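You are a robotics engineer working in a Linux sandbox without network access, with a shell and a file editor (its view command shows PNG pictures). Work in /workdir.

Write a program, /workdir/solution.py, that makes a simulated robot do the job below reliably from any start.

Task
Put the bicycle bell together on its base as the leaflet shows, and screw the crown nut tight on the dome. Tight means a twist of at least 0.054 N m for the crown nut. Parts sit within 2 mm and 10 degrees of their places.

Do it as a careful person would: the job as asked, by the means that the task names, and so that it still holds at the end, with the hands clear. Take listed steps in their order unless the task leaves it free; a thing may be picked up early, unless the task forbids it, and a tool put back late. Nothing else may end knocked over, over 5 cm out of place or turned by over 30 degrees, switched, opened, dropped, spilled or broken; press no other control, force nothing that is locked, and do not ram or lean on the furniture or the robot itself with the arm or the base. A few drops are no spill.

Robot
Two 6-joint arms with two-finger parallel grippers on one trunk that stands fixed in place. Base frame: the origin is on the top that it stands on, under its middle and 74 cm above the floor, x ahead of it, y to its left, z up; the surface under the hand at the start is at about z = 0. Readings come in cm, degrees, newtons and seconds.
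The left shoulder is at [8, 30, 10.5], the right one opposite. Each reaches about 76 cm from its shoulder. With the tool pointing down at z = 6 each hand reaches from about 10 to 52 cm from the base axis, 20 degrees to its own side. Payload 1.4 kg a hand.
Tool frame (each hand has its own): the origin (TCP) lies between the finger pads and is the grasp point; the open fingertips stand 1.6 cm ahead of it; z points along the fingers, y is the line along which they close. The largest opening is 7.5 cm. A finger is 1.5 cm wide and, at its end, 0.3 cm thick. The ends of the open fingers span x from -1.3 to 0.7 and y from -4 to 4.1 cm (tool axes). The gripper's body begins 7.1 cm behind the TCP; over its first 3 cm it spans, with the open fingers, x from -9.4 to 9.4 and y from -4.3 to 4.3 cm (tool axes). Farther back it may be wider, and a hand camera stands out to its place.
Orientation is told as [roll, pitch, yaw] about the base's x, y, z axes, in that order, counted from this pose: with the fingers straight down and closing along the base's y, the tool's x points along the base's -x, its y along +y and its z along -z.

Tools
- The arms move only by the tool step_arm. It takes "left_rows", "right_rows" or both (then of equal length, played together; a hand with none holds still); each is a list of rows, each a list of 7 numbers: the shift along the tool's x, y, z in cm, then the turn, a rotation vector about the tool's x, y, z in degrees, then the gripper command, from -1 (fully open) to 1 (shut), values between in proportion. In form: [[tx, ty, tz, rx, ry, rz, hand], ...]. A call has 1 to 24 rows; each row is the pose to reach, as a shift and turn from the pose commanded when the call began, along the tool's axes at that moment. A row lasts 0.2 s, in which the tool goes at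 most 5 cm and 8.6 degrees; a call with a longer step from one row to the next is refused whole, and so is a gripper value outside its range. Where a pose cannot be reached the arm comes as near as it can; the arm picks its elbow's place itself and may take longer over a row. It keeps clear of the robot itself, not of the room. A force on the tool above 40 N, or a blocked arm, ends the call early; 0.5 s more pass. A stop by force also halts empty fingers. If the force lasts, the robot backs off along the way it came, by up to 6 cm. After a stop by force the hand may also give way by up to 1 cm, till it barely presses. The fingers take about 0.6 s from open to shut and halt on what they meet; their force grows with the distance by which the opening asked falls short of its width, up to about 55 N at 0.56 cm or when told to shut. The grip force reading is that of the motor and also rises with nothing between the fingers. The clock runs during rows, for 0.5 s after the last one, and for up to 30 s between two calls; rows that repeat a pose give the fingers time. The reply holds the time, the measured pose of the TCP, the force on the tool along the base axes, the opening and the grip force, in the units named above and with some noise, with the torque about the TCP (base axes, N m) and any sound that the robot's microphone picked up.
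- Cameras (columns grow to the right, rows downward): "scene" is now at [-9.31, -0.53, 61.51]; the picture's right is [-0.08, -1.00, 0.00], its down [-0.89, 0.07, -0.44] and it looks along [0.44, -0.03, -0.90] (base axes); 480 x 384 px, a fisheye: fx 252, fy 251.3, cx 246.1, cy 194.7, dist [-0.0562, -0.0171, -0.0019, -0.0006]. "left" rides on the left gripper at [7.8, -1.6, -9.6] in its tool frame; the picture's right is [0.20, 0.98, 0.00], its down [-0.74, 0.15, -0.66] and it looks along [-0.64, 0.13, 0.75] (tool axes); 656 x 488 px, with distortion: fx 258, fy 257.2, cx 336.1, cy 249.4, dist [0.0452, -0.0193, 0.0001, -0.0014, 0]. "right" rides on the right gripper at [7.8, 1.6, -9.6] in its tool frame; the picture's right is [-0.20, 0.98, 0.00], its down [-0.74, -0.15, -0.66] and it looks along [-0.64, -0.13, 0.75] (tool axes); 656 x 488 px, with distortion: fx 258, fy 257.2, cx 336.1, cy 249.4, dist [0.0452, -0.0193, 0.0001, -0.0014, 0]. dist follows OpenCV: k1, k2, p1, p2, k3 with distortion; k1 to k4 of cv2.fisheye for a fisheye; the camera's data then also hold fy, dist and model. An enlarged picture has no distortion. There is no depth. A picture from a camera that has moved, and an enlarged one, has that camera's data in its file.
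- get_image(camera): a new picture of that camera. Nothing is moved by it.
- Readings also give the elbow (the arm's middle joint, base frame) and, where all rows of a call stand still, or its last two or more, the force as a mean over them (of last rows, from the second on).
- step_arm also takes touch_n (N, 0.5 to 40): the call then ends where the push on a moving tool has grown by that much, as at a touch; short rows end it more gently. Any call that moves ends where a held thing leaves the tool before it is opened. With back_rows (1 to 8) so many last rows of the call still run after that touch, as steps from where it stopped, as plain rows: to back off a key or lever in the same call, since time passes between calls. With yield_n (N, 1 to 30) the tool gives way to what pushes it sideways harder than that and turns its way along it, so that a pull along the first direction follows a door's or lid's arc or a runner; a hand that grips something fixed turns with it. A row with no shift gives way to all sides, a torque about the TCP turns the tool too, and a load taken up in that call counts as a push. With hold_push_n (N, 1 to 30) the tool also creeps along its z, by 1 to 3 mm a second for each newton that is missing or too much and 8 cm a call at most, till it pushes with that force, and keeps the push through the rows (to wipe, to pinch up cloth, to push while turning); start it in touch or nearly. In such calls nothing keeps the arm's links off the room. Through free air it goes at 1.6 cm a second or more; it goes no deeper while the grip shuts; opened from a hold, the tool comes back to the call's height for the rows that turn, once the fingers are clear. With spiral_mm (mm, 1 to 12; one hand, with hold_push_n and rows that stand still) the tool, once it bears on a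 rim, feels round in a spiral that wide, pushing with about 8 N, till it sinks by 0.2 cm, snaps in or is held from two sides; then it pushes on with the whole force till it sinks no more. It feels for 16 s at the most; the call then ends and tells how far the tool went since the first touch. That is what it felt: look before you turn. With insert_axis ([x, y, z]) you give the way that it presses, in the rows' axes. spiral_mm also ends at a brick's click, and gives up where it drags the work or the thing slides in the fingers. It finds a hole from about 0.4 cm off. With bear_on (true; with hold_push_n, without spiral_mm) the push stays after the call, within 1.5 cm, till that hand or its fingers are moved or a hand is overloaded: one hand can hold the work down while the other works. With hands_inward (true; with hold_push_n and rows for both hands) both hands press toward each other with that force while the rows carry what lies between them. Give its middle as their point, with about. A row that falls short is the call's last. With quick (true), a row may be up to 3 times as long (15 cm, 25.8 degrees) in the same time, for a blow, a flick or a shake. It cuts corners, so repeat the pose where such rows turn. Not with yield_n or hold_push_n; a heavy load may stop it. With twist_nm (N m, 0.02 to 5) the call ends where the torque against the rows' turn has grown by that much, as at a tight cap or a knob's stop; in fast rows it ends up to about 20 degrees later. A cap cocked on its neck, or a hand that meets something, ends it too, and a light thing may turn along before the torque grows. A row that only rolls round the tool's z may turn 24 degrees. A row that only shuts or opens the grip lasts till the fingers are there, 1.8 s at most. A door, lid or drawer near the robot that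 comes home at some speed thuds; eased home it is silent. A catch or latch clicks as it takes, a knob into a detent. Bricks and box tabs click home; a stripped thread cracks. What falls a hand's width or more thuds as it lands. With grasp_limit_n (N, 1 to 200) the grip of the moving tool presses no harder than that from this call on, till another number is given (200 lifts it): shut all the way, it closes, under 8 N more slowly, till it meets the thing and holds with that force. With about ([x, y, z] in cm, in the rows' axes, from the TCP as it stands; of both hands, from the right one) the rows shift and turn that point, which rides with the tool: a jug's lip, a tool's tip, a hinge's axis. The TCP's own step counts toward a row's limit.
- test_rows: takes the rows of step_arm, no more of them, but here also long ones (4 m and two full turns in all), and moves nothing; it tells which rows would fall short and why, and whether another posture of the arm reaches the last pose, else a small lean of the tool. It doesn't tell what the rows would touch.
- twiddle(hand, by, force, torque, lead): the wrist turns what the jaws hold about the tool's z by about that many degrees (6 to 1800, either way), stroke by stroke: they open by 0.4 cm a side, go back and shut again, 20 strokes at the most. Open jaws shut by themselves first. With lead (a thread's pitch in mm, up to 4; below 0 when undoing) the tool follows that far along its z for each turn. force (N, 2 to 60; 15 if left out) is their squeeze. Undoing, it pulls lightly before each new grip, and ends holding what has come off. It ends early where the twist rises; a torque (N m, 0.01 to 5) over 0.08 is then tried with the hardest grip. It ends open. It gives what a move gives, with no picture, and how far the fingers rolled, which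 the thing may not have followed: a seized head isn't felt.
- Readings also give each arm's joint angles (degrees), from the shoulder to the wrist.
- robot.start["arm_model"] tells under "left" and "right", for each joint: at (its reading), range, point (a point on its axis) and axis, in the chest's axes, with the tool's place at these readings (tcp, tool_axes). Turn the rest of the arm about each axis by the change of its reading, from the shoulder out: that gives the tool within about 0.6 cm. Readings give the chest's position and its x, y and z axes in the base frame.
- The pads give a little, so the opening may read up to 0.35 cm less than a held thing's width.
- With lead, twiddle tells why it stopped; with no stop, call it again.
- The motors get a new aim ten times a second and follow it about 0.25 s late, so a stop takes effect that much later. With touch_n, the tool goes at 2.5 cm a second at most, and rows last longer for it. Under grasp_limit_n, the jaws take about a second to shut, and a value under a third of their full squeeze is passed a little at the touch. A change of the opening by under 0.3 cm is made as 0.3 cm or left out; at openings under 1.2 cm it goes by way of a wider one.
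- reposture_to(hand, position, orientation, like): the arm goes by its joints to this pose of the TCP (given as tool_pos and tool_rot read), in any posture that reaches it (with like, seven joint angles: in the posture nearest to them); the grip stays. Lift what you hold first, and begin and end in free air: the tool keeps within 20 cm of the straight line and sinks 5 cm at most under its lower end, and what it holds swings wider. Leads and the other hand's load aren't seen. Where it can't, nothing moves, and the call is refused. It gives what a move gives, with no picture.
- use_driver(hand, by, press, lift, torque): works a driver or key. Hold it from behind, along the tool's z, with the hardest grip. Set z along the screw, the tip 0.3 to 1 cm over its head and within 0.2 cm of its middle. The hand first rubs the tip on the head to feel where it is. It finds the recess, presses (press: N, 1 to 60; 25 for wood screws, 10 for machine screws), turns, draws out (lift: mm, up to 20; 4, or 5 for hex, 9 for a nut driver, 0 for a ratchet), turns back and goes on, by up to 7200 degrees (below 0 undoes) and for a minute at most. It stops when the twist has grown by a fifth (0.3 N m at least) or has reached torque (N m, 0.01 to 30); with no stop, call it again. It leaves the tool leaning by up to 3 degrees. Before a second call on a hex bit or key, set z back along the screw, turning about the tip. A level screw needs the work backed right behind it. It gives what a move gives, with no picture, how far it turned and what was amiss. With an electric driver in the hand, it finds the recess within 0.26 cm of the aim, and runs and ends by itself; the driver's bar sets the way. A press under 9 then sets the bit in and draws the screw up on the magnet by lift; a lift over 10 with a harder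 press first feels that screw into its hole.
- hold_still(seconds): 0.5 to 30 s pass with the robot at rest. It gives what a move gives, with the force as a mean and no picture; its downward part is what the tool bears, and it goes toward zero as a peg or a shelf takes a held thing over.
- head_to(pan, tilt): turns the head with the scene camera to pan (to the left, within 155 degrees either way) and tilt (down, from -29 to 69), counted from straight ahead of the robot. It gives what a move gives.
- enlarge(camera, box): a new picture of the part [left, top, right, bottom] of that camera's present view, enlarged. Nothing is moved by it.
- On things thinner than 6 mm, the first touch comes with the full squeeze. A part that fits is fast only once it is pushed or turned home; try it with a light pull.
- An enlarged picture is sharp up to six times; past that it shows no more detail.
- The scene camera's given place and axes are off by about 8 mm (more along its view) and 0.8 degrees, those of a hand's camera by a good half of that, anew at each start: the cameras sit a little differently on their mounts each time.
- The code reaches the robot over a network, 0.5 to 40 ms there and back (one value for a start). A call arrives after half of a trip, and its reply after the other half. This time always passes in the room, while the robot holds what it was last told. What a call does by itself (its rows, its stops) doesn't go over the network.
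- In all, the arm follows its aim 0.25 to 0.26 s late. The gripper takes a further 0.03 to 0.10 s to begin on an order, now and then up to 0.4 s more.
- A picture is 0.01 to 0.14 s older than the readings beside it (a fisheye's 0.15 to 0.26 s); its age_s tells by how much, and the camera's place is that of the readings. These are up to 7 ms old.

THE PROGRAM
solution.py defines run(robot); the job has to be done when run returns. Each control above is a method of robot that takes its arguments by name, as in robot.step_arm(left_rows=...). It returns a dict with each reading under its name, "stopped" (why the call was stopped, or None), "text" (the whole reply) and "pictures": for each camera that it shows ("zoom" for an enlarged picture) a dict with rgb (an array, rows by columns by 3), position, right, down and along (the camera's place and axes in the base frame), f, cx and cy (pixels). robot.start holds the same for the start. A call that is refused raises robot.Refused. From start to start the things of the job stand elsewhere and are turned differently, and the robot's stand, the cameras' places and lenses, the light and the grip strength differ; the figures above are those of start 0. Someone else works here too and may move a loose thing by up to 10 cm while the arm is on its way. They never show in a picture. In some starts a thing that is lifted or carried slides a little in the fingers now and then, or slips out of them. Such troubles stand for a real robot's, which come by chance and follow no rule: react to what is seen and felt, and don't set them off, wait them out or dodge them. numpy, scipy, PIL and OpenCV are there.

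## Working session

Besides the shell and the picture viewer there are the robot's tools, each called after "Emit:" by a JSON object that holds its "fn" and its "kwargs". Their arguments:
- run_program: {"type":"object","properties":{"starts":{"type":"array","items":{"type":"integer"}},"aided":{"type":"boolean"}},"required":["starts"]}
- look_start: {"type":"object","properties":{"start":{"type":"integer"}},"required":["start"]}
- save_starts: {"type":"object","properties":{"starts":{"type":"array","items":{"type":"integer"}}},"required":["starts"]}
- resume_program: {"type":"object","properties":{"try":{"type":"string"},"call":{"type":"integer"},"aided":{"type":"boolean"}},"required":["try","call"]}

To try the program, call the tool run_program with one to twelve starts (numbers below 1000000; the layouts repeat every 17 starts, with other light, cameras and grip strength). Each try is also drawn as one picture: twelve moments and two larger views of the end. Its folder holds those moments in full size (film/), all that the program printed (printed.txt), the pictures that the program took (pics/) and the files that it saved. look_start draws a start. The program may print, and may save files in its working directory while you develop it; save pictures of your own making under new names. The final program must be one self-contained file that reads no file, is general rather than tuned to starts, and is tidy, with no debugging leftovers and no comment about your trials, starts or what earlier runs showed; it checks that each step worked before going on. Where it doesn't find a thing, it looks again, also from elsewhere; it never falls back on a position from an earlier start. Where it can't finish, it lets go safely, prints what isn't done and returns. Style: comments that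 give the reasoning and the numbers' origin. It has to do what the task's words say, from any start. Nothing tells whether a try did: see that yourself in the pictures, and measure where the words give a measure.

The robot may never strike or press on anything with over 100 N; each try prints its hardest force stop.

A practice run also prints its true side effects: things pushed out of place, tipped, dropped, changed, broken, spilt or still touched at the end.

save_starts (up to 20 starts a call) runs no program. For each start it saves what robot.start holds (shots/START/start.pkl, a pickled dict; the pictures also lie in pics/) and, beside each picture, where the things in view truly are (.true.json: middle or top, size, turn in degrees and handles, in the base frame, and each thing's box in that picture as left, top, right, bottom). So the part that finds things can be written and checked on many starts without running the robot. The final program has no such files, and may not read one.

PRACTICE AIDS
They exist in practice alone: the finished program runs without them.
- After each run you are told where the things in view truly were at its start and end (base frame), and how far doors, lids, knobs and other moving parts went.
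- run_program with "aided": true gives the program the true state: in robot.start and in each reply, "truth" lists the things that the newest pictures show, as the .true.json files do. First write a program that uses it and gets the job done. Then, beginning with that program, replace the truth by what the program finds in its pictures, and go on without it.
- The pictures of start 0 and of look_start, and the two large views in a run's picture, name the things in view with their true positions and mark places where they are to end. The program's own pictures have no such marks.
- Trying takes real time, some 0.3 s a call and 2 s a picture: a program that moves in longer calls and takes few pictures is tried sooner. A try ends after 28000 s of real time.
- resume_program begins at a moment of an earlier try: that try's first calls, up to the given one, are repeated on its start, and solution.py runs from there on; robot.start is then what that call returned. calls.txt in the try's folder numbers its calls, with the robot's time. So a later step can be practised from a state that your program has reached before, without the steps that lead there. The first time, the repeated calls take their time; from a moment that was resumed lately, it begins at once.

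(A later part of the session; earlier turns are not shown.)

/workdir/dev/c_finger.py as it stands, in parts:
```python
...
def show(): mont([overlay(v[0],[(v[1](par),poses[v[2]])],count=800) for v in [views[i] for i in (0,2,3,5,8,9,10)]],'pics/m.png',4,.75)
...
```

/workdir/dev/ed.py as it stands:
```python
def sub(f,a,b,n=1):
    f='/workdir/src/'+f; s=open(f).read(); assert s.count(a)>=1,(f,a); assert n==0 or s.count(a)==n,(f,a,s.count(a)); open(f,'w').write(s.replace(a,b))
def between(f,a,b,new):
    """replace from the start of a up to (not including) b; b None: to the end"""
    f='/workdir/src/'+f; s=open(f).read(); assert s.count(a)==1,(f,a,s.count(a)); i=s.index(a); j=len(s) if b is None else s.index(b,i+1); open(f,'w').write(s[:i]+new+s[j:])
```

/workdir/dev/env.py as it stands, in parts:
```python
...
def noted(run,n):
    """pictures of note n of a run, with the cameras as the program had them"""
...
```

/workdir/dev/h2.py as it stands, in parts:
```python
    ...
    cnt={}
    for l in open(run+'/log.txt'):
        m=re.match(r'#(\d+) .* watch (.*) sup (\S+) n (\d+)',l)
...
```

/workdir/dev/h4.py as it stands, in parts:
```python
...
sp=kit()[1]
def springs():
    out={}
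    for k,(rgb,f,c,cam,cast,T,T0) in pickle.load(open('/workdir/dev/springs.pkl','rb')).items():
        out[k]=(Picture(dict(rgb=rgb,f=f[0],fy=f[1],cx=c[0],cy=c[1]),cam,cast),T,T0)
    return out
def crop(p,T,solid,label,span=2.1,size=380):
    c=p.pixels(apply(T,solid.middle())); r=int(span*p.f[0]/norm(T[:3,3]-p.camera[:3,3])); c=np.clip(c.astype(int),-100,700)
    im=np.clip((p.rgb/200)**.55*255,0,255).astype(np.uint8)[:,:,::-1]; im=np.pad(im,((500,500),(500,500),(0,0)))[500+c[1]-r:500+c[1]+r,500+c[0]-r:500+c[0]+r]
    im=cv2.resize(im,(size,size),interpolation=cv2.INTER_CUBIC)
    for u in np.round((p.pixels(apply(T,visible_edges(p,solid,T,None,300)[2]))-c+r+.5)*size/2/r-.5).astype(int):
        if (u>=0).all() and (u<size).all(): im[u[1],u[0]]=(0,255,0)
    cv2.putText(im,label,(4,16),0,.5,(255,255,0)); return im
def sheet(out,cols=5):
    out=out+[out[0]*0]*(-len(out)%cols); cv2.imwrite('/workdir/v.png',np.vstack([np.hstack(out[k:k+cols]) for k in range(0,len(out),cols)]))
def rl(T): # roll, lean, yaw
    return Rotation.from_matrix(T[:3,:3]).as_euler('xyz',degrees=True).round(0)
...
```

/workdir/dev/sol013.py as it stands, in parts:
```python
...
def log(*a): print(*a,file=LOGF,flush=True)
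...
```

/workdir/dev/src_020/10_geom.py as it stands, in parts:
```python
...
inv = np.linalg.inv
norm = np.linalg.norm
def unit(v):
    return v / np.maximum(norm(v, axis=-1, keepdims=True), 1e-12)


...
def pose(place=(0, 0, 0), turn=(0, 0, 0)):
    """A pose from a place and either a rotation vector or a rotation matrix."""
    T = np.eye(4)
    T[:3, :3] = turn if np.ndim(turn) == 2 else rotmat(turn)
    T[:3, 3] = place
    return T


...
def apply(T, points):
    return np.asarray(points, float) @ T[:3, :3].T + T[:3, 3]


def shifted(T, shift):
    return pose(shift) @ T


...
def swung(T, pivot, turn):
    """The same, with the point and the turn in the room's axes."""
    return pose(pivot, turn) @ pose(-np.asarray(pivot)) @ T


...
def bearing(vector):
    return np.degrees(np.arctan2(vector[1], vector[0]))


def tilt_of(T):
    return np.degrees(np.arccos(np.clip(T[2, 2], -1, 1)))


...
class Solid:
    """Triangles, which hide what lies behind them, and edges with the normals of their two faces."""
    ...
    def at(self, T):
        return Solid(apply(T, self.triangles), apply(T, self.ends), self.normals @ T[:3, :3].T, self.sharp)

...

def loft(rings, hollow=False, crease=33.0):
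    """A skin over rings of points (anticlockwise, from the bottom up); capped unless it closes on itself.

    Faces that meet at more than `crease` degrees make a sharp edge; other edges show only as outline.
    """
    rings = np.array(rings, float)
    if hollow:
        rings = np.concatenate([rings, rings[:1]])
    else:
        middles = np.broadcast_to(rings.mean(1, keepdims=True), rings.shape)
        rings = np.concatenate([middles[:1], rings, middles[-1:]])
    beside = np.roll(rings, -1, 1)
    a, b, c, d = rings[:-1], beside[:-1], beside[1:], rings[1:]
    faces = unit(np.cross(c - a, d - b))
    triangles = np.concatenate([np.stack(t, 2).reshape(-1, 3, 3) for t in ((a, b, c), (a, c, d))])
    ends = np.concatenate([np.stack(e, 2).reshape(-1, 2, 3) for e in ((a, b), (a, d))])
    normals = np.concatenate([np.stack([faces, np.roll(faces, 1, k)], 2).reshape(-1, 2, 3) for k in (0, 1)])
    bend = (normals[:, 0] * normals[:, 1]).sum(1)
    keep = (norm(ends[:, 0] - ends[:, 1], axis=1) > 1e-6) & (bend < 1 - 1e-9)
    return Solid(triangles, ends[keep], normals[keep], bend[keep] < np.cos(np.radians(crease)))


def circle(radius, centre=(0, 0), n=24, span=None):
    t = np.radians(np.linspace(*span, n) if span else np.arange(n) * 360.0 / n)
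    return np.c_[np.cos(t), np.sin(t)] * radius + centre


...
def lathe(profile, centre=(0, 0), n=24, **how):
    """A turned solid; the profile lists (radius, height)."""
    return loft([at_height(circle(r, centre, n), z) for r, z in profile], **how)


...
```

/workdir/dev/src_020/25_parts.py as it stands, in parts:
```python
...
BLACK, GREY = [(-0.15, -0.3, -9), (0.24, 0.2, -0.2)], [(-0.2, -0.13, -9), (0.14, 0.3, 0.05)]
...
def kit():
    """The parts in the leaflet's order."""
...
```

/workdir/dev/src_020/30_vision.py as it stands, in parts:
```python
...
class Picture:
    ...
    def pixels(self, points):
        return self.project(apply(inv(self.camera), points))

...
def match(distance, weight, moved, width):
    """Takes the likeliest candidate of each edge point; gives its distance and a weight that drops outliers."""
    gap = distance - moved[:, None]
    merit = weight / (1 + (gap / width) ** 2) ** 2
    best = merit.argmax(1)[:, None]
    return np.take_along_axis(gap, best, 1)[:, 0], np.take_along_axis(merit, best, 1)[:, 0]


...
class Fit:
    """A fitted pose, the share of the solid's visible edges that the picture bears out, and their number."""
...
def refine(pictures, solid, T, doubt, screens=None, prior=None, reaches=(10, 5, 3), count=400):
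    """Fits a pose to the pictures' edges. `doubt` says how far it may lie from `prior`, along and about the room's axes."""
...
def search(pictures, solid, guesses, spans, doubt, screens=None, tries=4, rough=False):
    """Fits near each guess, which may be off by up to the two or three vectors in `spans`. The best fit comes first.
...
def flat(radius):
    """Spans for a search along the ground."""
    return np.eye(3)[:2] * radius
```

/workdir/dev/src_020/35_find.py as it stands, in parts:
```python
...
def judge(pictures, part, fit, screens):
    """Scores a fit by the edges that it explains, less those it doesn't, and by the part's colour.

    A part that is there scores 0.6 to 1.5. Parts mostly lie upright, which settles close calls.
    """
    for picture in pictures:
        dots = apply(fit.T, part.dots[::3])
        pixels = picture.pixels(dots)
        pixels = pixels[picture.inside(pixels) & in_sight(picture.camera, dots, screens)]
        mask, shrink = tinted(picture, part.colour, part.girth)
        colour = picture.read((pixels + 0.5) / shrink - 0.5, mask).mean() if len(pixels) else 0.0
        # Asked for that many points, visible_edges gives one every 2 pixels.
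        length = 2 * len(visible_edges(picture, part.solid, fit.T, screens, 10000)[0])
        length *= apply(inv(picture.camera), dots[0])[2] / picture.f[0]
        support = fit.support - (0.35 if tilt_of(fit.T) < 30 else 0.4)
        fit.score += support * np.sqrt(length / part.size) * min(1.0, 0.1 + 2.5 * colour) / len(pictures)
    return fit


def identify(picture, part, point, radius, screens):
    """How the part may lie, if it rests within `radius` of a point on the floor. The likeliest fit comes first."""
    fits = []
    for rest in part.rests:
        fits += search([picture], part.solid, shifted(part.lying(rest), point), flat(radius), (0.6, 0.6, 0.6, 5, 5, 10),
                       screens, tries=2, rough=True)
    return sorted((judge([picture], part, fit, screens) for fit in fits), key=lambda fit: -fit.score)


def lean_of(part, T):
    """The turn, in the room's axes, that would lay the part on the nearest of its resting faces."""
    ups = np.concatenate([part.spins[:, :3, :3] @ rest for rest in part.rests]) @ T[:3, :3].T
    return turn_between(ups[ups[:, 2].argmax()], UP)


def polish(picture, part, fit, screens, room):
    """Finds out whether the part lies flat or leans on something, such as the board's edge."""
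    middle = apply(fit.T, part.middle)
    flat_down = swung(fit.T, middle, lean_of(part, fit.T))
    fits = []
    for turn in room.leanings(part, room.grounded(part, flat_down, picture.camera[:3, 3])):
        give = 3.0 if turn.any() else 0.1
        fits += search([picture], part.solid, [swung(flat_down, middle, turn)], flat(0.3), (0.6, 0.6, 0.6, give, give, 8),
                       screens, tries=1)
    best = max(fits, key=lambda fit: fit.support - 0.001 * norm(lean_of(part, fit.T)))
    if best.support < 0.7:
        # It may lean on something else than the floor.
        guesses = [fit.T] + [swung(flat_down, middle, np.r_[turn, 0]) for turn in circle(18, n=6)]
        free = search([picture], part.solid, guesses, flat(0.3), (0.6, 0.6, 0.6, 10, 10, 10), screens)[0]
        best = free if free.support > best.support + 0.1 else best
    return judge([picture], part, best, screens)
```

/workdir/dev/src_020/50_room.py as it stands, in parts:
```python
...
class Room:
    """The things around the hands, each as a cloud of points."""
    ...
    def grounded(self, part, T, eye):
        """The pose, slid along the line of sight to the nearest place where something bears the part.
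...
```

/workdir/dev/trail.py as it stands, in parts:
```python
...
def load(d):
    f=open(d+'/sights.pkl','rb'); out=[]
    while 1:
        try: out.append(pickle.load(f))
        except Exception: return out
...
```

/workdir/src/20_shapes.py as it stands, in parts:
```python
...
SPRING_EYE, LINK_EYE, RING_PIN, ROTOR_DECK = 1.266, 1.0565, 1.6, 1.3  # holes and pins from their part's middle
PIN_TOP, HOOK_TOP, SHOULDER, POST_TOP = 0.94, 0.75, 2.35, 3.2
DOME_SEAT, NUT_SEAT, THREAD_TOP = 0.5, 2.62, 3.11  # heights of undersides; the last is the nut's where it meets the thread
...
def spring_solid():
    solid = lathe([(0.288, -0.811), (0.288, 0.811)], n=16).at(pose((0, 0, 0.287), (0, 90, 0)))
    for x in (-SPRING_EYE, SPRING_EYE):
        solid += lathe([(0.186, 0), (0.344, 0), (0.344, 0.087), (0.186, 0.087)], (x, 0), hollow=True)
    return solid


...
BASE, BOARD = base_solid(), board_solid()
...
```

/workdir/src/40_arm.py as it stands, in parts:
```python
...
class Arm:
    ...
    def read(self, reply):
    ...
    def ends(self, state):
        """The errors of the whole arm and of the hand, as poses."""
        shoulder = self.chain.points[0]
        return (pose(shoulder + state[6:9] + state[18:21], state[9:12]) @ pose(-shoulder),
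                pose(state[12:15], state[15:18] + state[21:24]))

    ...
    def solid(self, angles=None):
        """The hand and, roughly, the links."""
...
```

View /workdir/v.png

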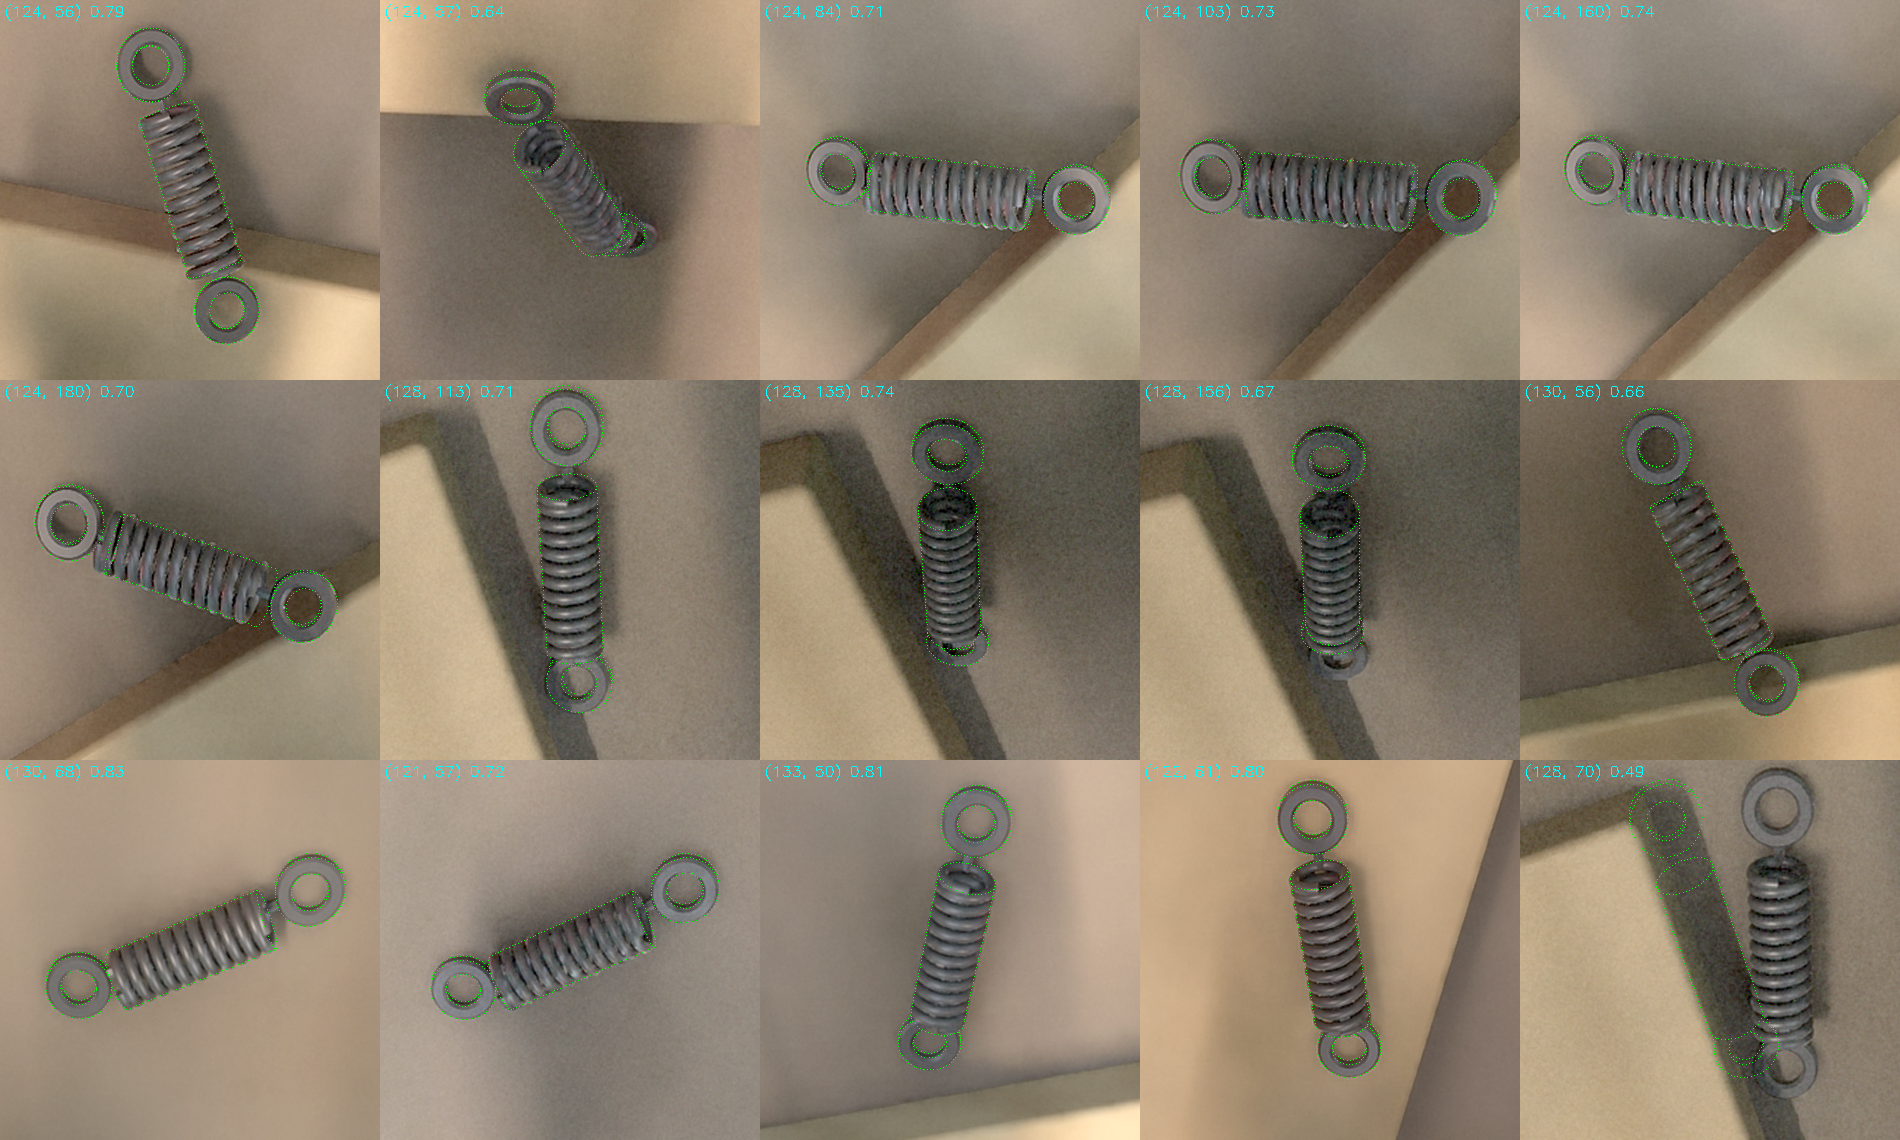

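```bash
cd /workdir && cat > dev/h5.py <<'E'
__name__='x'; exec(open('/workdir/dev/h4.py').read())
def helix(turns,half,R,r,phase,hand=1,zc=.287,n=14,m=8):
    t=np.linspace(-.5,.5,int(turns*n)+1); a=hand*2*np.pi*turns*t+np.radians(phase)
    out=np.c_[0*a,-np.sin(a),np.cos(a)]; c=np.c_[2*half*t,0*a,0*a+zc]+R*out
    tan=unit(np.gradient(c,axis=0)); side=np.cross(tan,out); k=circle(r,n=m)
    return loft(c[:,None]+k[:,:1]*out[:,None]+k[:,1:]*side[:,None],crease=70.)
def model(*a,**k):
    s=helix(*a,**k)
    for x in (-SPRING_EYE, SPRING_EYE): s+=lathe([(0.186, 0), (0.344, 0), (0.344, 0.087), (0.186, 0.087)], (x, 0), hollow=True)
    return s
if len(sys.argv)>1:
    S=springs(); ref=pickle.load(open('dev/springref.pkl','rb')); out=[]
    for k in((130,68),(133,50),(122,61),(128,113),(124,56),(121,57)):
        p=S[k][0]; T=ref[k]; c=p.pixels(apply(T,sp.middle)); ax=p.pixels(apply(T,(1,0,.3)))-p.pixels(apply(T,(0,0,.3)))
        M=cv2.getRotationMatrix2D(tuple(map(float,c)),float(bearing(ax)),4.); M[:,2]+=(470,150)-c
        im=cv2.warpAffine(np.clip((p.rgb/120)**.6*255,0,255).astype(np.uint8)[:,:,::-1],M,(940,300),flags=cv2.INTER_CUBIC)
        for x in np.arange(-1,1.01,.1):
            u=(M@np.r_[p.pixels(apply(T,(x,0,.574))),1]).astype(int); cv2.circle(im,tuple(map(int,u)),2 if abs(x)>.01 else 4,(0,255,0),-1)
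        out.append(im)
    sheet(out,2)
E
python3 dev/h5.py 1
```

```text
(no output)
```

View /workdir/v.png

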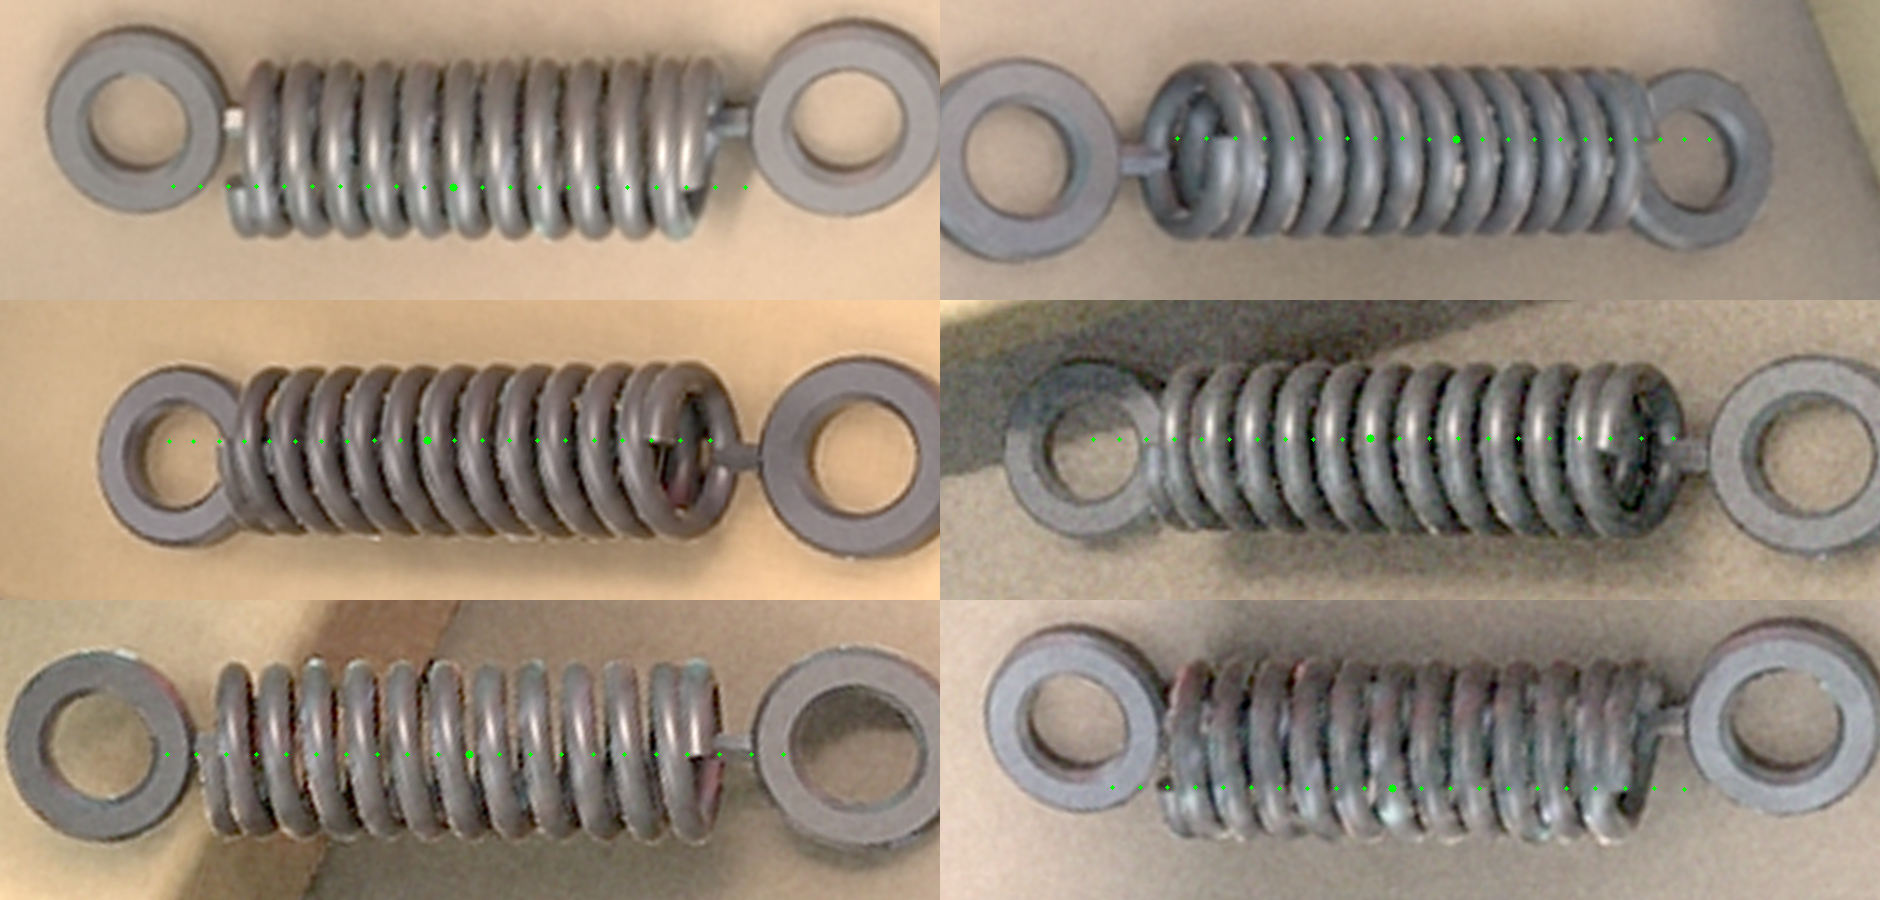

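```bash
cd /workdir && cat > dev/h6.py <<'E'
__name__='x'; exec(open('/workdir/dev/h4.py').read())
def model(pitch=.143,end=.07,R=.24,r=.052,zc=.29,hand=1,n=14,m=8):
    t=np.linspace(-6,6,12*n+1); a=hand*2*np.pi*t
    out=np.c_[0*a,-np.sin(a),np.cos(a)]; c=np.c_[np.interp(t,(-6,-5,5,6),(-5*pitch-end,-5*pitch,5*pitch,5*pitch+end)),0*a,0*a+zc]+R*out
    side=np.cross(unit(np.gradient(c,axis=0)),out); k=circle(r,n=m)
    s=loft(c[:,None]+k[:,:1]*out[:,None]+k[:,1:]*side[:,None],crease=70.)
    for x in (-SPRING_EYE, SPRING_EYE): s+=lathe([(0.186, 0), (0.344, 0), (0.344, 0.087), (0.186, 0.087)], (x, 0), hollow=True)
    return s
S=springs(); ref=pickle.load(open('dev/springref.pkl','rb')); K=((130,68),(133,50),(122,61),(128,113),(124,56))
def score(**k):
    m=model(**k); return np.array([refine([S[q][0]],m,ref[q],(.5,.5,.5,5,5,5),reaches=(3,3),count=800).support for q in K])
if sys.argv[1:]==['fit']:
    for h in(1,-1): print(h,score(hand=h))
    P=dict(pitch=.143,end=.07,R=.24,r=.052,zc=.29,hand=max((1,-1),key=lambda h:score(hand=h).mean()))
    for it in range(2):
        for k,d in(('pitch',.0015),('end',.015),('R',.006),('r',.005),('zc',.012)):
            v=P[k]+d*np.arange(-2,3); sc=[score(**dict(P,**{k:x})).mean() for x in v]; P[k]=v[np.argmax(sc)]; print(k,P[k],np.round(sc,3))
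    m=model(**P); sheet([crop(S[q][0],refine([S[q][0]],m,ref[q],(.5,.5,.5,5,5,5),reaches=(3,3)).T,m,str(q),1.8,620) for q in K],3)
E
time python3 dev/h6.py fit
```

```text
1 [0.667 0.708 0.742 0.66  0.679]
-1 [0.638 0.687 0.639 0.634 0.721]
pitch 0.1415 [0.689 0.691 0.691 0.691 0.683]
end 0.05500000000000001 [0.687 0.694 0.691 0.692 0.691]
R 0.252 [0.666 0.68  0.694 0.702 0.704]
r 0.062 [0.703 0.7   0.704 0.717 0.729]
zc 0.26599999999999996 [0.743 0.727 0.729 0.733 0.731]
pitch 0.1415 [0.711 0.728 0.743 0.725 0.74 ]
end 0.07 [0.739 0.738 0.743 0.746 0.736]
R 0.24 [0.747 0.745 0.746 0.716 0.703]
r 0.067 [0.693 0.716 0.747 0.764 0.759]
zc 0.25399999999999995 [0.765 0.769 0.764 0.751 0.751]
real	0m10.951s
user	0m10.490s
sys	0m0.623s
```

```bash
cd /workdir && python3 - <<'E'
exec(open('/workdir/dev/ed.py').read())
between('35_find.py','def polish(',None,'''def ribs_show(picture, T):
    """From 0.2 to 1, how plainly the spring's turns show. A shadow along an edge has its shape and colour, but no ribs."""
    facing = bearing(apply(inv(T), picture.camera[:3, 3])[1:] - (0, COIL_RADIUS))
    lines = [[(x * COIL_PITCH, *across) for x in np.arange(-4, 4, 1 / 6)]
             for across in circle(COIL_RADIUS, (0, COIL_RADIUS), 3, (facing - 30, facing + 30))]
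    power = np.abs(np.fft.rfft(picture.read(picture.pixels(apply(T, lines))).mean(-1))) ** 2
    note("ribs", power[:, 7:10].sum() / (power[:, 3:].sum() + 1e-6))
    # Eight turns were sampled. Mere grain has up to 1/4 of its power near their frequency; ribs have over 1/2.
    return np.clip(4 * power[:, 7:10].sum() / (power[:, 3:].sum() + 1e-6) - 1, 0.2, 1)


def holes_show(picture, part, T, screens):
    """From 0.6 to 1.4, how well the holes are where pose T has them. Little else tells gear and nut from upside down."""
    fit = refine([picture], part.solid.markings(), T, (0.01,) * 6, screens, reaches=(3,))
    return 0.6 + 0.8 * fit.support if fit.count else 1.0


def polish(picture, part, fit, screens, room):
    """Finds out, in a close-up, whether the part lies flat or leans on something, such as the board's edge."""
    middle, eye = apply(fit.T, part.middle), picture.camera[:3, 3]
    flat_down = swung(fit.T, middle, lean_of(part, fit.T))
    depths = [shifted(flat_down, unit(eye - middle) * nearer) for nearer in (0, 0.7, -0.7)]
    best = search([picture], part.solid, depths, flat(0.5), (0.6, 0.6, 0.6, 0.1, 0.1, 8), screens, tries=3)[0]
    leanings = room.leanings(part, room.grounded(part, flat_down, eye))
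    if best.support < 0.7 or len(leanings) > 1:
        turns = np.concatenate([circle(8 * k, n=6 * k) for k in (1, 2, 3, 4)])
        guesses = [swung(T, apply(T, part.middle), (*turn, yaw))
                   for T, turn, yaw in product(depths[:2], turns, (0,) if part.round else (-7, 0, 7))]

        def merit(fit):
            # Three more degrees of freedom gain about 0.03 by chance. A lean that nothing known explains counts less.
            odd = norm(leanings + lean_of(part, fit.T), axis=1).min()
            return fit.support - min(0.03 + 0.004 * odd, 0.1) * (fit is not best)
        best = max([best, *search([picture], part.solid, guesses, flat(0.7), (0.6, 0.6, 0.6, 10, 10, 10), screens, tries=15)],
                   key=merit)
    judge([picture], part, best, screens)
    best.score *= ribs_show(picture, best.T) if part.colour is BLACK else holes_show(picture, part, best.T, screens)
    return best
''')
sub('35_find.py','''                       screens, tries=2, rough=True)''','''                       screens, tries=2 if fits else 4, rough=True)''')
sub('35_find.py','''        fit.score += support * np.sqrt(length / part.size) * min(1.0, 0.1 + 2.5 * colour) / len(pictures)''','''        # Edges shorter than twice the part's size, as of a part that is mostly hidden, are borne out by chance too often.
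        evidence = np.sqrt(length / part.size) * min(1.0, length / part.size / 2)
        fit.score += support * evidence * min(1.0, 0.1 + 2.5 * colour) / len(pictures)''')
sub('10_geom.py','''

def loft(rings''','''
    def markings(self):
        """The same solid with only those edges that are drawn on its faces."""
        drawn = (self.normals[:, 0] == self.normals[:, 1]).all(1)
        return Solid(self.triangles, self.ends[drawn], self.normals[drawn], self.sharp[drawn])


def loft(rings''')
sub('20_shapes.py','''    solid = lathe([(0.288, -0.811), (0.288, 0.811)], n=16).at(pose((0, 0, 0.287), (0, 90, 0)))''','''    solid = lathe([(COIL_RADIUS, -0.811), (COIL_RADIUS, 0.811)], n=16).at(pose((0, 0, COIL_RADIUS), (0, 90, 0)))''')
sub('20_shapes.py','''PIN_TOP, HOOK_TOP,''','''COIL_RADIUS, COIL_PITCH = 0.288, 0.143
PIN_TOP, HOOK_TOP,''')
E
cat > dev/h7.py <<'E'
__name__='x'; exec(open('/workdir/dev/h4.py').read())
def room_of(st):
    W=pickle.load(open(f'/workdir/runs/020_start{st}/sights.pkl','rb'))[4]; r=Room(); r.board=r.bell=W; return r
RB=[]
def note(*w): RB.append(round(w[1],2))
def insp(p,part,point,radius,room):
    screens=BASE.at(room.bell); fits=identify(p,part,point,radius,screens); RB.clear(); pre=[round(f.score,2) for f in fits[:4]]
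    fits=[polish(p,part,f,screens,room) for f in fits[:4] if f.score>.5*fits[0].score]
    return max(fits,key=lambda f:f.score,default=Fit(room.bell)),pre,[round(f.score,2) for f in fits]
if sys.argv[1:]==['s']:
    out=[]; ref=pickle.load(open('dev/springref.pkl','rb'))
    for k,(p,T,T0) in springs().items():
        room=room_of(k[0]); t=time.time(); g,pre,post=insp(p,sp,T0[:3,3],4. if norm(T0[:3,3]-T[:3,3])>2.6 else 1.5,room); G=room.grounded(sp,g.T,p.camera[:3,3])
        print(k,rl(ref[k]) if k in ref else '',rl(g.T),apply(g.T,sp.middle).round(2),'z',apply(G,sp.middle)[2].round(2),f'sup {g.support:.2f}',*pre,'|',*post,'|',*RB,f'{time.time()-t:.1f}s')
        out.append(crop(p,g.T,sp.solid,f'{k} {g.score:.2f}'))
    sheet(out)
E
time python3 dev/h7.py s
```

```text
(124, 56) [ 14.  27. 124.] [ 13.  27. 124.] [31.87  5.34  0.9 ] z 0.94 sup 0.78 0.07 0.04 0.04 0.01 | 0.06 0.83 0.74 | 0.06 0.67 0.59 8.3s
(124, 57) [ 10.  23. 119.] [ 12.  20. 122.] [31.79  5.62  0.79] z 0.79 sup 0.68 0.31 0.27 0.06 -0.11 | 0.07 0.24 | 0.14 0.35 3.9s
(124, 84) [ 17.  10. 131.] [ 15.  18. 137.] [31.49  5.8   0.98] z 0.74 sup 0.71 0.55 0.44 0.3 0.03 | 0.76 0.09 0.54 | 0.63 0.22 0.68 8.5s
(124, 103) [ 17.   9. 132.] [ 17.  14. 134.] [31.44  5.75  0.84] z 0.62 sup 0.73 0.79 0.48 0.35 0.32 | 0.81 0.63 | 0.62 0.62 6.1s
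(124, 160) [ 14.  10. 131.] [ 18.  17. 137.] [31.45  5.76  0.89] z 0.72 sup 0.70 0.78 0.56 0.36 0.02 | 0.73 0.11 | 0.68 0.22 6.1s
(124, 180) [ 14.  -1. 128.] [ 16.  18. 137.] [31.45  5.83  1.04] z 0.75 sup 0.70 0.74 0.34 0.28 0.1 | 0.75 | 0.57 3.4s
(128, 78)  [ 0.  2. 72.] [38.44  6.89  0.47] z 0.32 sup 0.55 0.26 0.14 0.13 0.06 | 0.41 0.33 0.03 | 0.81 0.74 0.15 7.8s
(128, 113) [-6. -1. 74.] [ 0. -0. 74.] [38.65  6.92  0.54] z 0.32 sup 0.68 0.62 0.52 0.4 0.26 | 0.7 0.09 0.58 | 0.92 0.16 0.87 7.9s
(128, 135) [-1. -3. 73.] [ 0. -0. 74.] [38.63  6.89  0.44] z 0.32 sup 0.71 0.64 0.21 0.18 0.17 | 0.73 | 0.84 3.0s
(128, 156) [ 4. -9. 72.] [-1. -2. 73.] [38.71  7.13  0.75] z 0.33 sup 0.73 0.69 0.19 0.17 0.15 | 0.77 | 0.85 2.7s
(130, 56) [ -5. -20. 104.] [ -5. -20. 104.] [ 37.18 -14.52   1.02] z 0.77 sup 0.66 0.38 0.23 0.05 0.04 | 0.67 0.53 | 0.67 0.6 5.6s
(130, 68) [ 0. -1. 21.] [-0. -0. 21.] [18.48 -3.69  0.41] z 0.3 sup 0.82 1.03 0.61 0.24 0.23 | 1.02 0.47 | 0.87 0.89 5.8s
(121, 57) [-0.  1. 37.] [-1. -0. 38.] [42.95 15.96  0.53] z 0.32 sup 0.71 0.8 0.29 0.19 0.07 | 0.77 | 0.71 3.2s
(133, 50) [ 1.  3. 68.] [ 0.  3. 68.] [ 36.83 -10.8    0.79] z 0.34 sup 0.81 0.7 0.54 0.34 0.25 | 0.92 0.59 | 0.88 0.81 5.2s
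(122, 61) [ -1.  -1. 111.] [ -0.  -0. 112.] [37.26  0.86  1.36] z 1.22 sup 0.78 0.93 0.43 0.39 0.26 | 0.91 | 0.85 2.9s
(124, 78)  [96. -1. 90.] [ 42.84 -15.45   1.69] z 0.37 sup 0.72 0.59 0.29 0.04 -0.01 | 0.12 | 0.28 3.8s
(124, 138)  [133.   3.   2.] [ 34.41 -27.24  -0.64] z -0.64 sup 0.64 0.2 0.17 0.0 -0.08 | 0.05 0.04 | 0.2 0.08 5.7s
(128, 70) [ 8. -7. 89.] [-3.  2. 73.] [38.65  6.82  0.34] z 0.3 sup 0.69 0.48 0.41 0.33 0.18 | 0.09 0.38 0.73 | 0.15 0.84 0.92 8.1s
(122, 67)  [ 94.  15. -89.] [ 18.3  -12.77  -0.54] z 0.68 sup 0.68 0.36 -0.09 -0.1 -0.1 | 0.09 | 0.17 3.1s
(128, 90)  [ 96.   6. -90.] [ 17.33 -14.02   1.05] z 0.45 sup 0.69 0.3 0.1 -0.08 -0.13 | 0.11 | 0.28 2.9s
real	1m45.405s
user	1m43.328s
sys	0m0.217s
```

```bash
cd /workdir && cat > dev/h8.py <<'E'
__name__='x'; exec(open('/workdir/dev/h7.py').read().replace('for f in fits[:4] if f.score>.5*fits[0].score','for f in fits[:4] if f.score>fits[0].score-.5'))
import re
P={p.name:p for p in kit()}
for st in map(int,sys.argv[1:]):
    run=f'runs/020_start{st}'; room=room_of(st)
    for l in open(run+'/log.txt'):
        m=re.match(r'#(\d+) .* inspect (.*) (\S+) t(\d+) sup',l)
        if m and float(m[3])>.4 and 'spring' not in m[2]:
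            pics,T,T0=noted(run,int(m[1])); part=P[m[2]]; t=time.time(); g,pre,post=insp(pics[0],part,T0[:3,3],3. if norm(T0[:2,3]-apply(T,part.middle)[:2])>1.5 else 1.5,room)
            print(st,m[1],m[2],'was',m[3],m[4],f'now {g.score:.2f} t{tilt_of(g.T):.0f} d{norm(g.T[:3,3]-T[:3,3]):.2f}',*pre,'|',*post,f'{time.time()-t:.0f}s',flush=True)
E
(OMP_NUM_THREADS=1 python3 dev/h8.py 133 120 > /tmp/a.txt &  OMP_NUM_THREADS=1 python3 dev/h8.py 132 119 > /tmp/b.txt; wait); cat /tmp/a.txt /tmp/b.txt
```

```text
133 26 thumb lever was 1.25 0 now 1.24 t0 d0.00 1.24 -0.05 -0.26 -0.3 | 1.24 4s
133 91 double gear was 1.68 0 now 2.34 t0 d0.31 1.69 1.29 -0.64 -0.65 | 2.34 0.95 3s
133 97 double gear was 1.58 0 now 2.03 t180 d1.15 1.62 1.54 -0.34 -0.51 | 1.42 2.03 3s
133 135 double gear was 1.36 174 now 1.94 t174 d0.28 0.37 -0.06 -0.15 -0.52 | 1.48 1.94 3s
133 141 double gear was 1.43 6 now 1.01 t6 d0.31 0.54 -0.06 -0.16 -0.33 | 1.01 2s
133 150 double gear was 0.91 174 now 1.37 t174 d0.30 0.64 0.25 0.12 0.06 | 1.37 0.61 4s
133 193 double gear was 1.55 0 now 1.97 t180 d1.15 1.53 1.44 -0.41 -0.51 | 1.27 1.97 1s
133 230 double gear was 1.43 6 now 1.83 t174 d1.13 1.39 1.32 -0.28 -0.48 | 1.23 1.83 3s
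133 241 double gear was 1.43 6 now 1.32 t175 d1.07 0.39 0.38 0.25 0.19 | 0.0 1.32 0.19 0.2 7s
133 284 double gear was 1.44 6 now 1.88 t174 d1.13 1.46 1.32 -0.44 -0.48 | 0.98 1.88 3s
120 26 thumb lever was 1.22 0 now 1.21 t0 d0.01 1.22 -0.06 -0.09 -0.09 | 1.21 5s
120 85 double gear was 1.69 0 now 2.36 t0 d0.30 1.7 1.33 -0.6 -0.63 | 2.36 0.99 3s
120 123 keeper link was 1.29 0 now 1.79 t0 d0.00 1.29 0.26 0.23 0.22 | 1.79 3s
120 300 keeper link was 1.04 0 now 1.41 t0 d0.00 1.05 0.0 -0.02 -0.13 | 1.41 1s
120 329 rotor arm was 0.97 0 now 1.34 t0 d0.06 0.97 0.45 0.06 0.05 | 1.34 4s
120 369 first striker ring was 1.41 0 now 1.41 t0 d0.05 1.42 -0.17 -0.19 | 1.41 2s
120 398 second striker ring was 1.41 0 now 1.43 t0 d0.05 1.42 -0.17 -0.18 | 1.43 2s
120 428 bell dome was 0.46 162 now 1.03 t15 d1.01 0.47 0.2 -0.34 | 0.53 1.03 6s
120 432 bell dome was 0.66 0 now 0.93 t0 d0.07 0.54 -0.12 -0.5 | 0.93 3s
120 456 crown nut was 1.24 0 now 1.16 t0 d0.48 1.2 0.48 0.23 -0.04 | 1.16 1s
120 468 crown nut was 1.21 0 now 1.17 t0 d0.65 1.19 0.52 0.01 -0.21 | 1.17 1s
120 481 crown nut was 1.10 0 now 0.99 t0 d0.57 1.17 0.58 0.29 0.19 | 0.99 1s
120 495 crown nut was 1.29 0 now 1.20 t0 d0.34 1.25 0.61 0.34 0.27 | 1.2 1s
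120 541 crown nut was 1.07 0 now 0.91 t0 d0.41 0.92 0.49 0.34 0.19 | 0.91 0.24 4s
132 28 thumb lever was 1.20 0 now 1.19 t0 d0.00 1.18 -0.06 -0.07 -0.08 | 1.19 4s
132 94 double gear was 1.77 0 now 2.42 t0 d0.31 1.75 1.38 -0.63 -0.79 | 2.42 1.01 3s
132 222 keeper link was 1.32 0 now 1.85 t0 d0.00 1.32 0.24 0.24 0.14 | 1.85 3s
132 263 rotor arm was 1.38 0 now 1.89 t0 d0.05 1.38 0.85 0.65 0.57 | 1.89 4s
132 301 first striker ring was 1.52 0 now 1.51 t0 d0.05 1.5 -0.19 -0.23 | 1.51 2s
132 337 second striker ring was 1.40 0 now 1.40 t0 d0.05 1.41 -0.16 -0.21 | 1.4 2s
132 374 bell dome was 0.79 0 now 1.11 t0 d0.07 0.8 -0.16 | 1.11 2s
132 401 crown nut was 0.95 90 now 0.98 t90 d1.12 0.87 0.84 0.02 -0.2 | 0.98 0.89 1s
132 409 crown nut was 1.16 0 now 1.06 t0 d0.52 1.13 0.56 0.02 -0.17 | 1.06 1s
132 430 crown nut was 1.32 0 now 1.17 t0 d0.70 1.2 0.57 0.4 0.32 | 1.17 1s
132 443 crown nut was 1.12 0 now 1.01 t0 d0.79 0.98 0.65 0.32 0.28 | 1.01 0.62 4s
132 457 crown nut was 0.98 90 now 0.87 t90 d0.56 0.84 0.6 -0.24 -0.43 | 0.87 0.39 4s
132 464 crown nut was 1.11 0 now 1.07 t0 d0.63 1.13 0.52 0.15 0.03 | 1.07 1s
119 26 thumb lever was 1.09 0 now 1.09 t0 d0.00 1.06 -0.1 -0.12 -0.13 | 1.09 5s
119 88 double gear was 1.55 0 now 1.99 t0 d0.31 1.52 1.17 -0.71 -0.75 | 1.99 0.81 3s
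119 120 double gear was 1.64 0 now 2.04 t0 d0.32 1.67 -0.1 -0.17 -0.18 | 2.04 1s
119 126 keeper link was 1.23 0 now 1.65 t0 d0.00 1.24 0.23 0.23 0.14 | 1.65 3s
119 129 keeper link was 1.28 0 now 1.79 t0 d0.00 1.28 0.24 0.24 0.16 | 1.79 3s
119 156 rotor arm was 1.25 0 now 1.72 t0 d0.06 1.24 0.81 0.17 0.15 | 1.72 0.64 6s
119 225 first striker ring was 1.52 0 now 1.51 t0 d0.05 1.52 -0.16 -0.18 | 1.51 2s
119 251 second striker ring was 1.55 0 now 1.55 t0 d0.05 1.55 -0.17 -0.18 | 1.55 2s
119 284 bell dome was 0.78 12 now 1.09 t12 d0.08 0.67 0.49 | 1.09 0.63 6s
119 309 crown nut was 1.27 0 now 1.11 t0 d0.72 1.2 0.69 0.36 0.0 | 1.11 2s
```

```bash
cd /workdir && for s in 119 122 123 125; do grep -B6 "FINAL double gear" runs/020_start$s/log.txt | grep -v " base " | sed -E 's/([0-9]\.[0-9]{2})[0-9]{4,}/\1/g; s/ +/ /g' | cut -c1-120 | head -4 | while read l; do n=$(echo "$l" | grep -o "^#[0-9]*" | tr -d '#'); echo "$s $l $( [ -n "$n" ] && ls runs/020_start$s/n$(printf %03d $n).pkl 2>/dev/null)"; done; done; grep -h "EARLIER double" runs/020_start1{19,22,25}/log.txt | sed -E 's/([0-9]\.[0-9]{2})[0-9]{4,}/\1/g; s/ +/ /g' | head
```

```text
119 #114 t297 c58 watch double gear sup 0.70 n 365 [ 0.01 0.03 -0.02 -0.2 -0.07 0. ] runs/020_start119/n114.pkl
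119 at [-0.02 -0.01 -0.27] 0.13 in hand [ 0.02 -0.01 -0.03 -0.15 -0.07 0.02] lag [-0.14 0.27 0.3 ] [-0.5 0.4 0.5] 1.7 
119 #117 t300 c59 watch double gear sup 0.75 n 304 [ 0.18 -0.04 -0.34 0.14 -0.62 -0. ] 
119 FINAL double gear [ 0.18 -0.04 -0.34 0.14 -0.62 -0. ] 0.74 
122 #142 t401 c95 watch double gear sup 0.67 n 354 [-0.06 -0.02 0.01 -0.04 0.14 -0. ] runs/020_start122/n142.pkl
122 at [-0.01 -0.02 -0.14] 0.42 in hand [-0.01 0. 0.01 0. 0.16 0.04] lag [ 0.09 -0.13 -0.11] [-0.3 -0.3 1. ] 1.69 
122 #145 t404 c96 watch double gear sup 0.70 n 478 [ 0.01 -0.01 0.01 0.08 0.71 -0. ] runs/020_start122/n145.pkl
122 FINAL double gear [ 0.01 -0.01 0.01 0.08 0.71 -0. ] 0.69 
123 #117 t259 c53 watch double gear sup 0.69 n 307 [ 0.24 -0.04 -0.27 -1.03 -0.96 0. ] runs/020_start123/n117.pkl
123 at [-0.03 -0.21 0.17] 1.17 in hand [ 0.19 -0.06 -0.26 -1.08 -0.93 -0.02] lag [-0.1 -0.07 0.14] [-1.1 -1.7 0. ] 1.7 
123 #120 t262 c54 watch double gear sup 0.70 n 417 [ 0.16 -0.03 -0.25 0.22 0.1 0. ] runs/020_start123/n120.pkl
123 FINAL double gear [ 0.16 -0.03 -0.25 0.22 0.1 0. ] 0.70 
125 #137 t437 c76 watch double gear sup 0.70 n 334 [-0.02 -0.02 0. -0.14 0.03 -0. ] runs/020_start125/n137.pkl
125 at [ 0.01 -0.01 -0.17] 0.18 in hand [ 0. -0.01 -0. -0.11 0.07 -0. ] lag [-0.05 0.12 0.01] [-0.1 1. -0.4] 1.7 
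125 #140 t441 c77 watch double gear sup 0.68 n 427 [ 0.14 -0.03 -0.23 0.38 0.15 0. ] runs/020_start125/n140.pkl
125 FINAL double gear [ 0.14 -0.03 -0.23 0.38 0.15 0. ] 0.68 
EARLIER double gear [-0. 0.02 -0.01 0.66 1.64 0. ] 0.69
EARLIER double gear [-0.02 0.02 0.02 0.29 -0.14 0. ] 0.72
EARLIER double gear [-0.03 0.01 0.02 -1.27 1.38 0. ] 0.67
EARLIER double gear [-0.02 0.02 0.03 0.52 0.8 -0. ] 0.67
EARLIER double gear [ 0.02 -0.01 0.02 0.76 -0.03 0. ] 0.68
EARLIER double gear [ 0.01 0.02 0.03 1.07 0.53 -0. ] 0.69
EARLIER double gear [ 0.12 0. -0.26 0.29 -0.8 -0. ] 0.79
EARLIER double gear [-0.02 0. 0.03 -0.71 1. 0. ] 0.69
EARLIER double gear [-0.02 0.02 0.03 -0.12 1.49 0. ] 0.69
EARLIER double gear [-0.03 0.02 0.03 0.2 1.56 -0. ] 0.68
```

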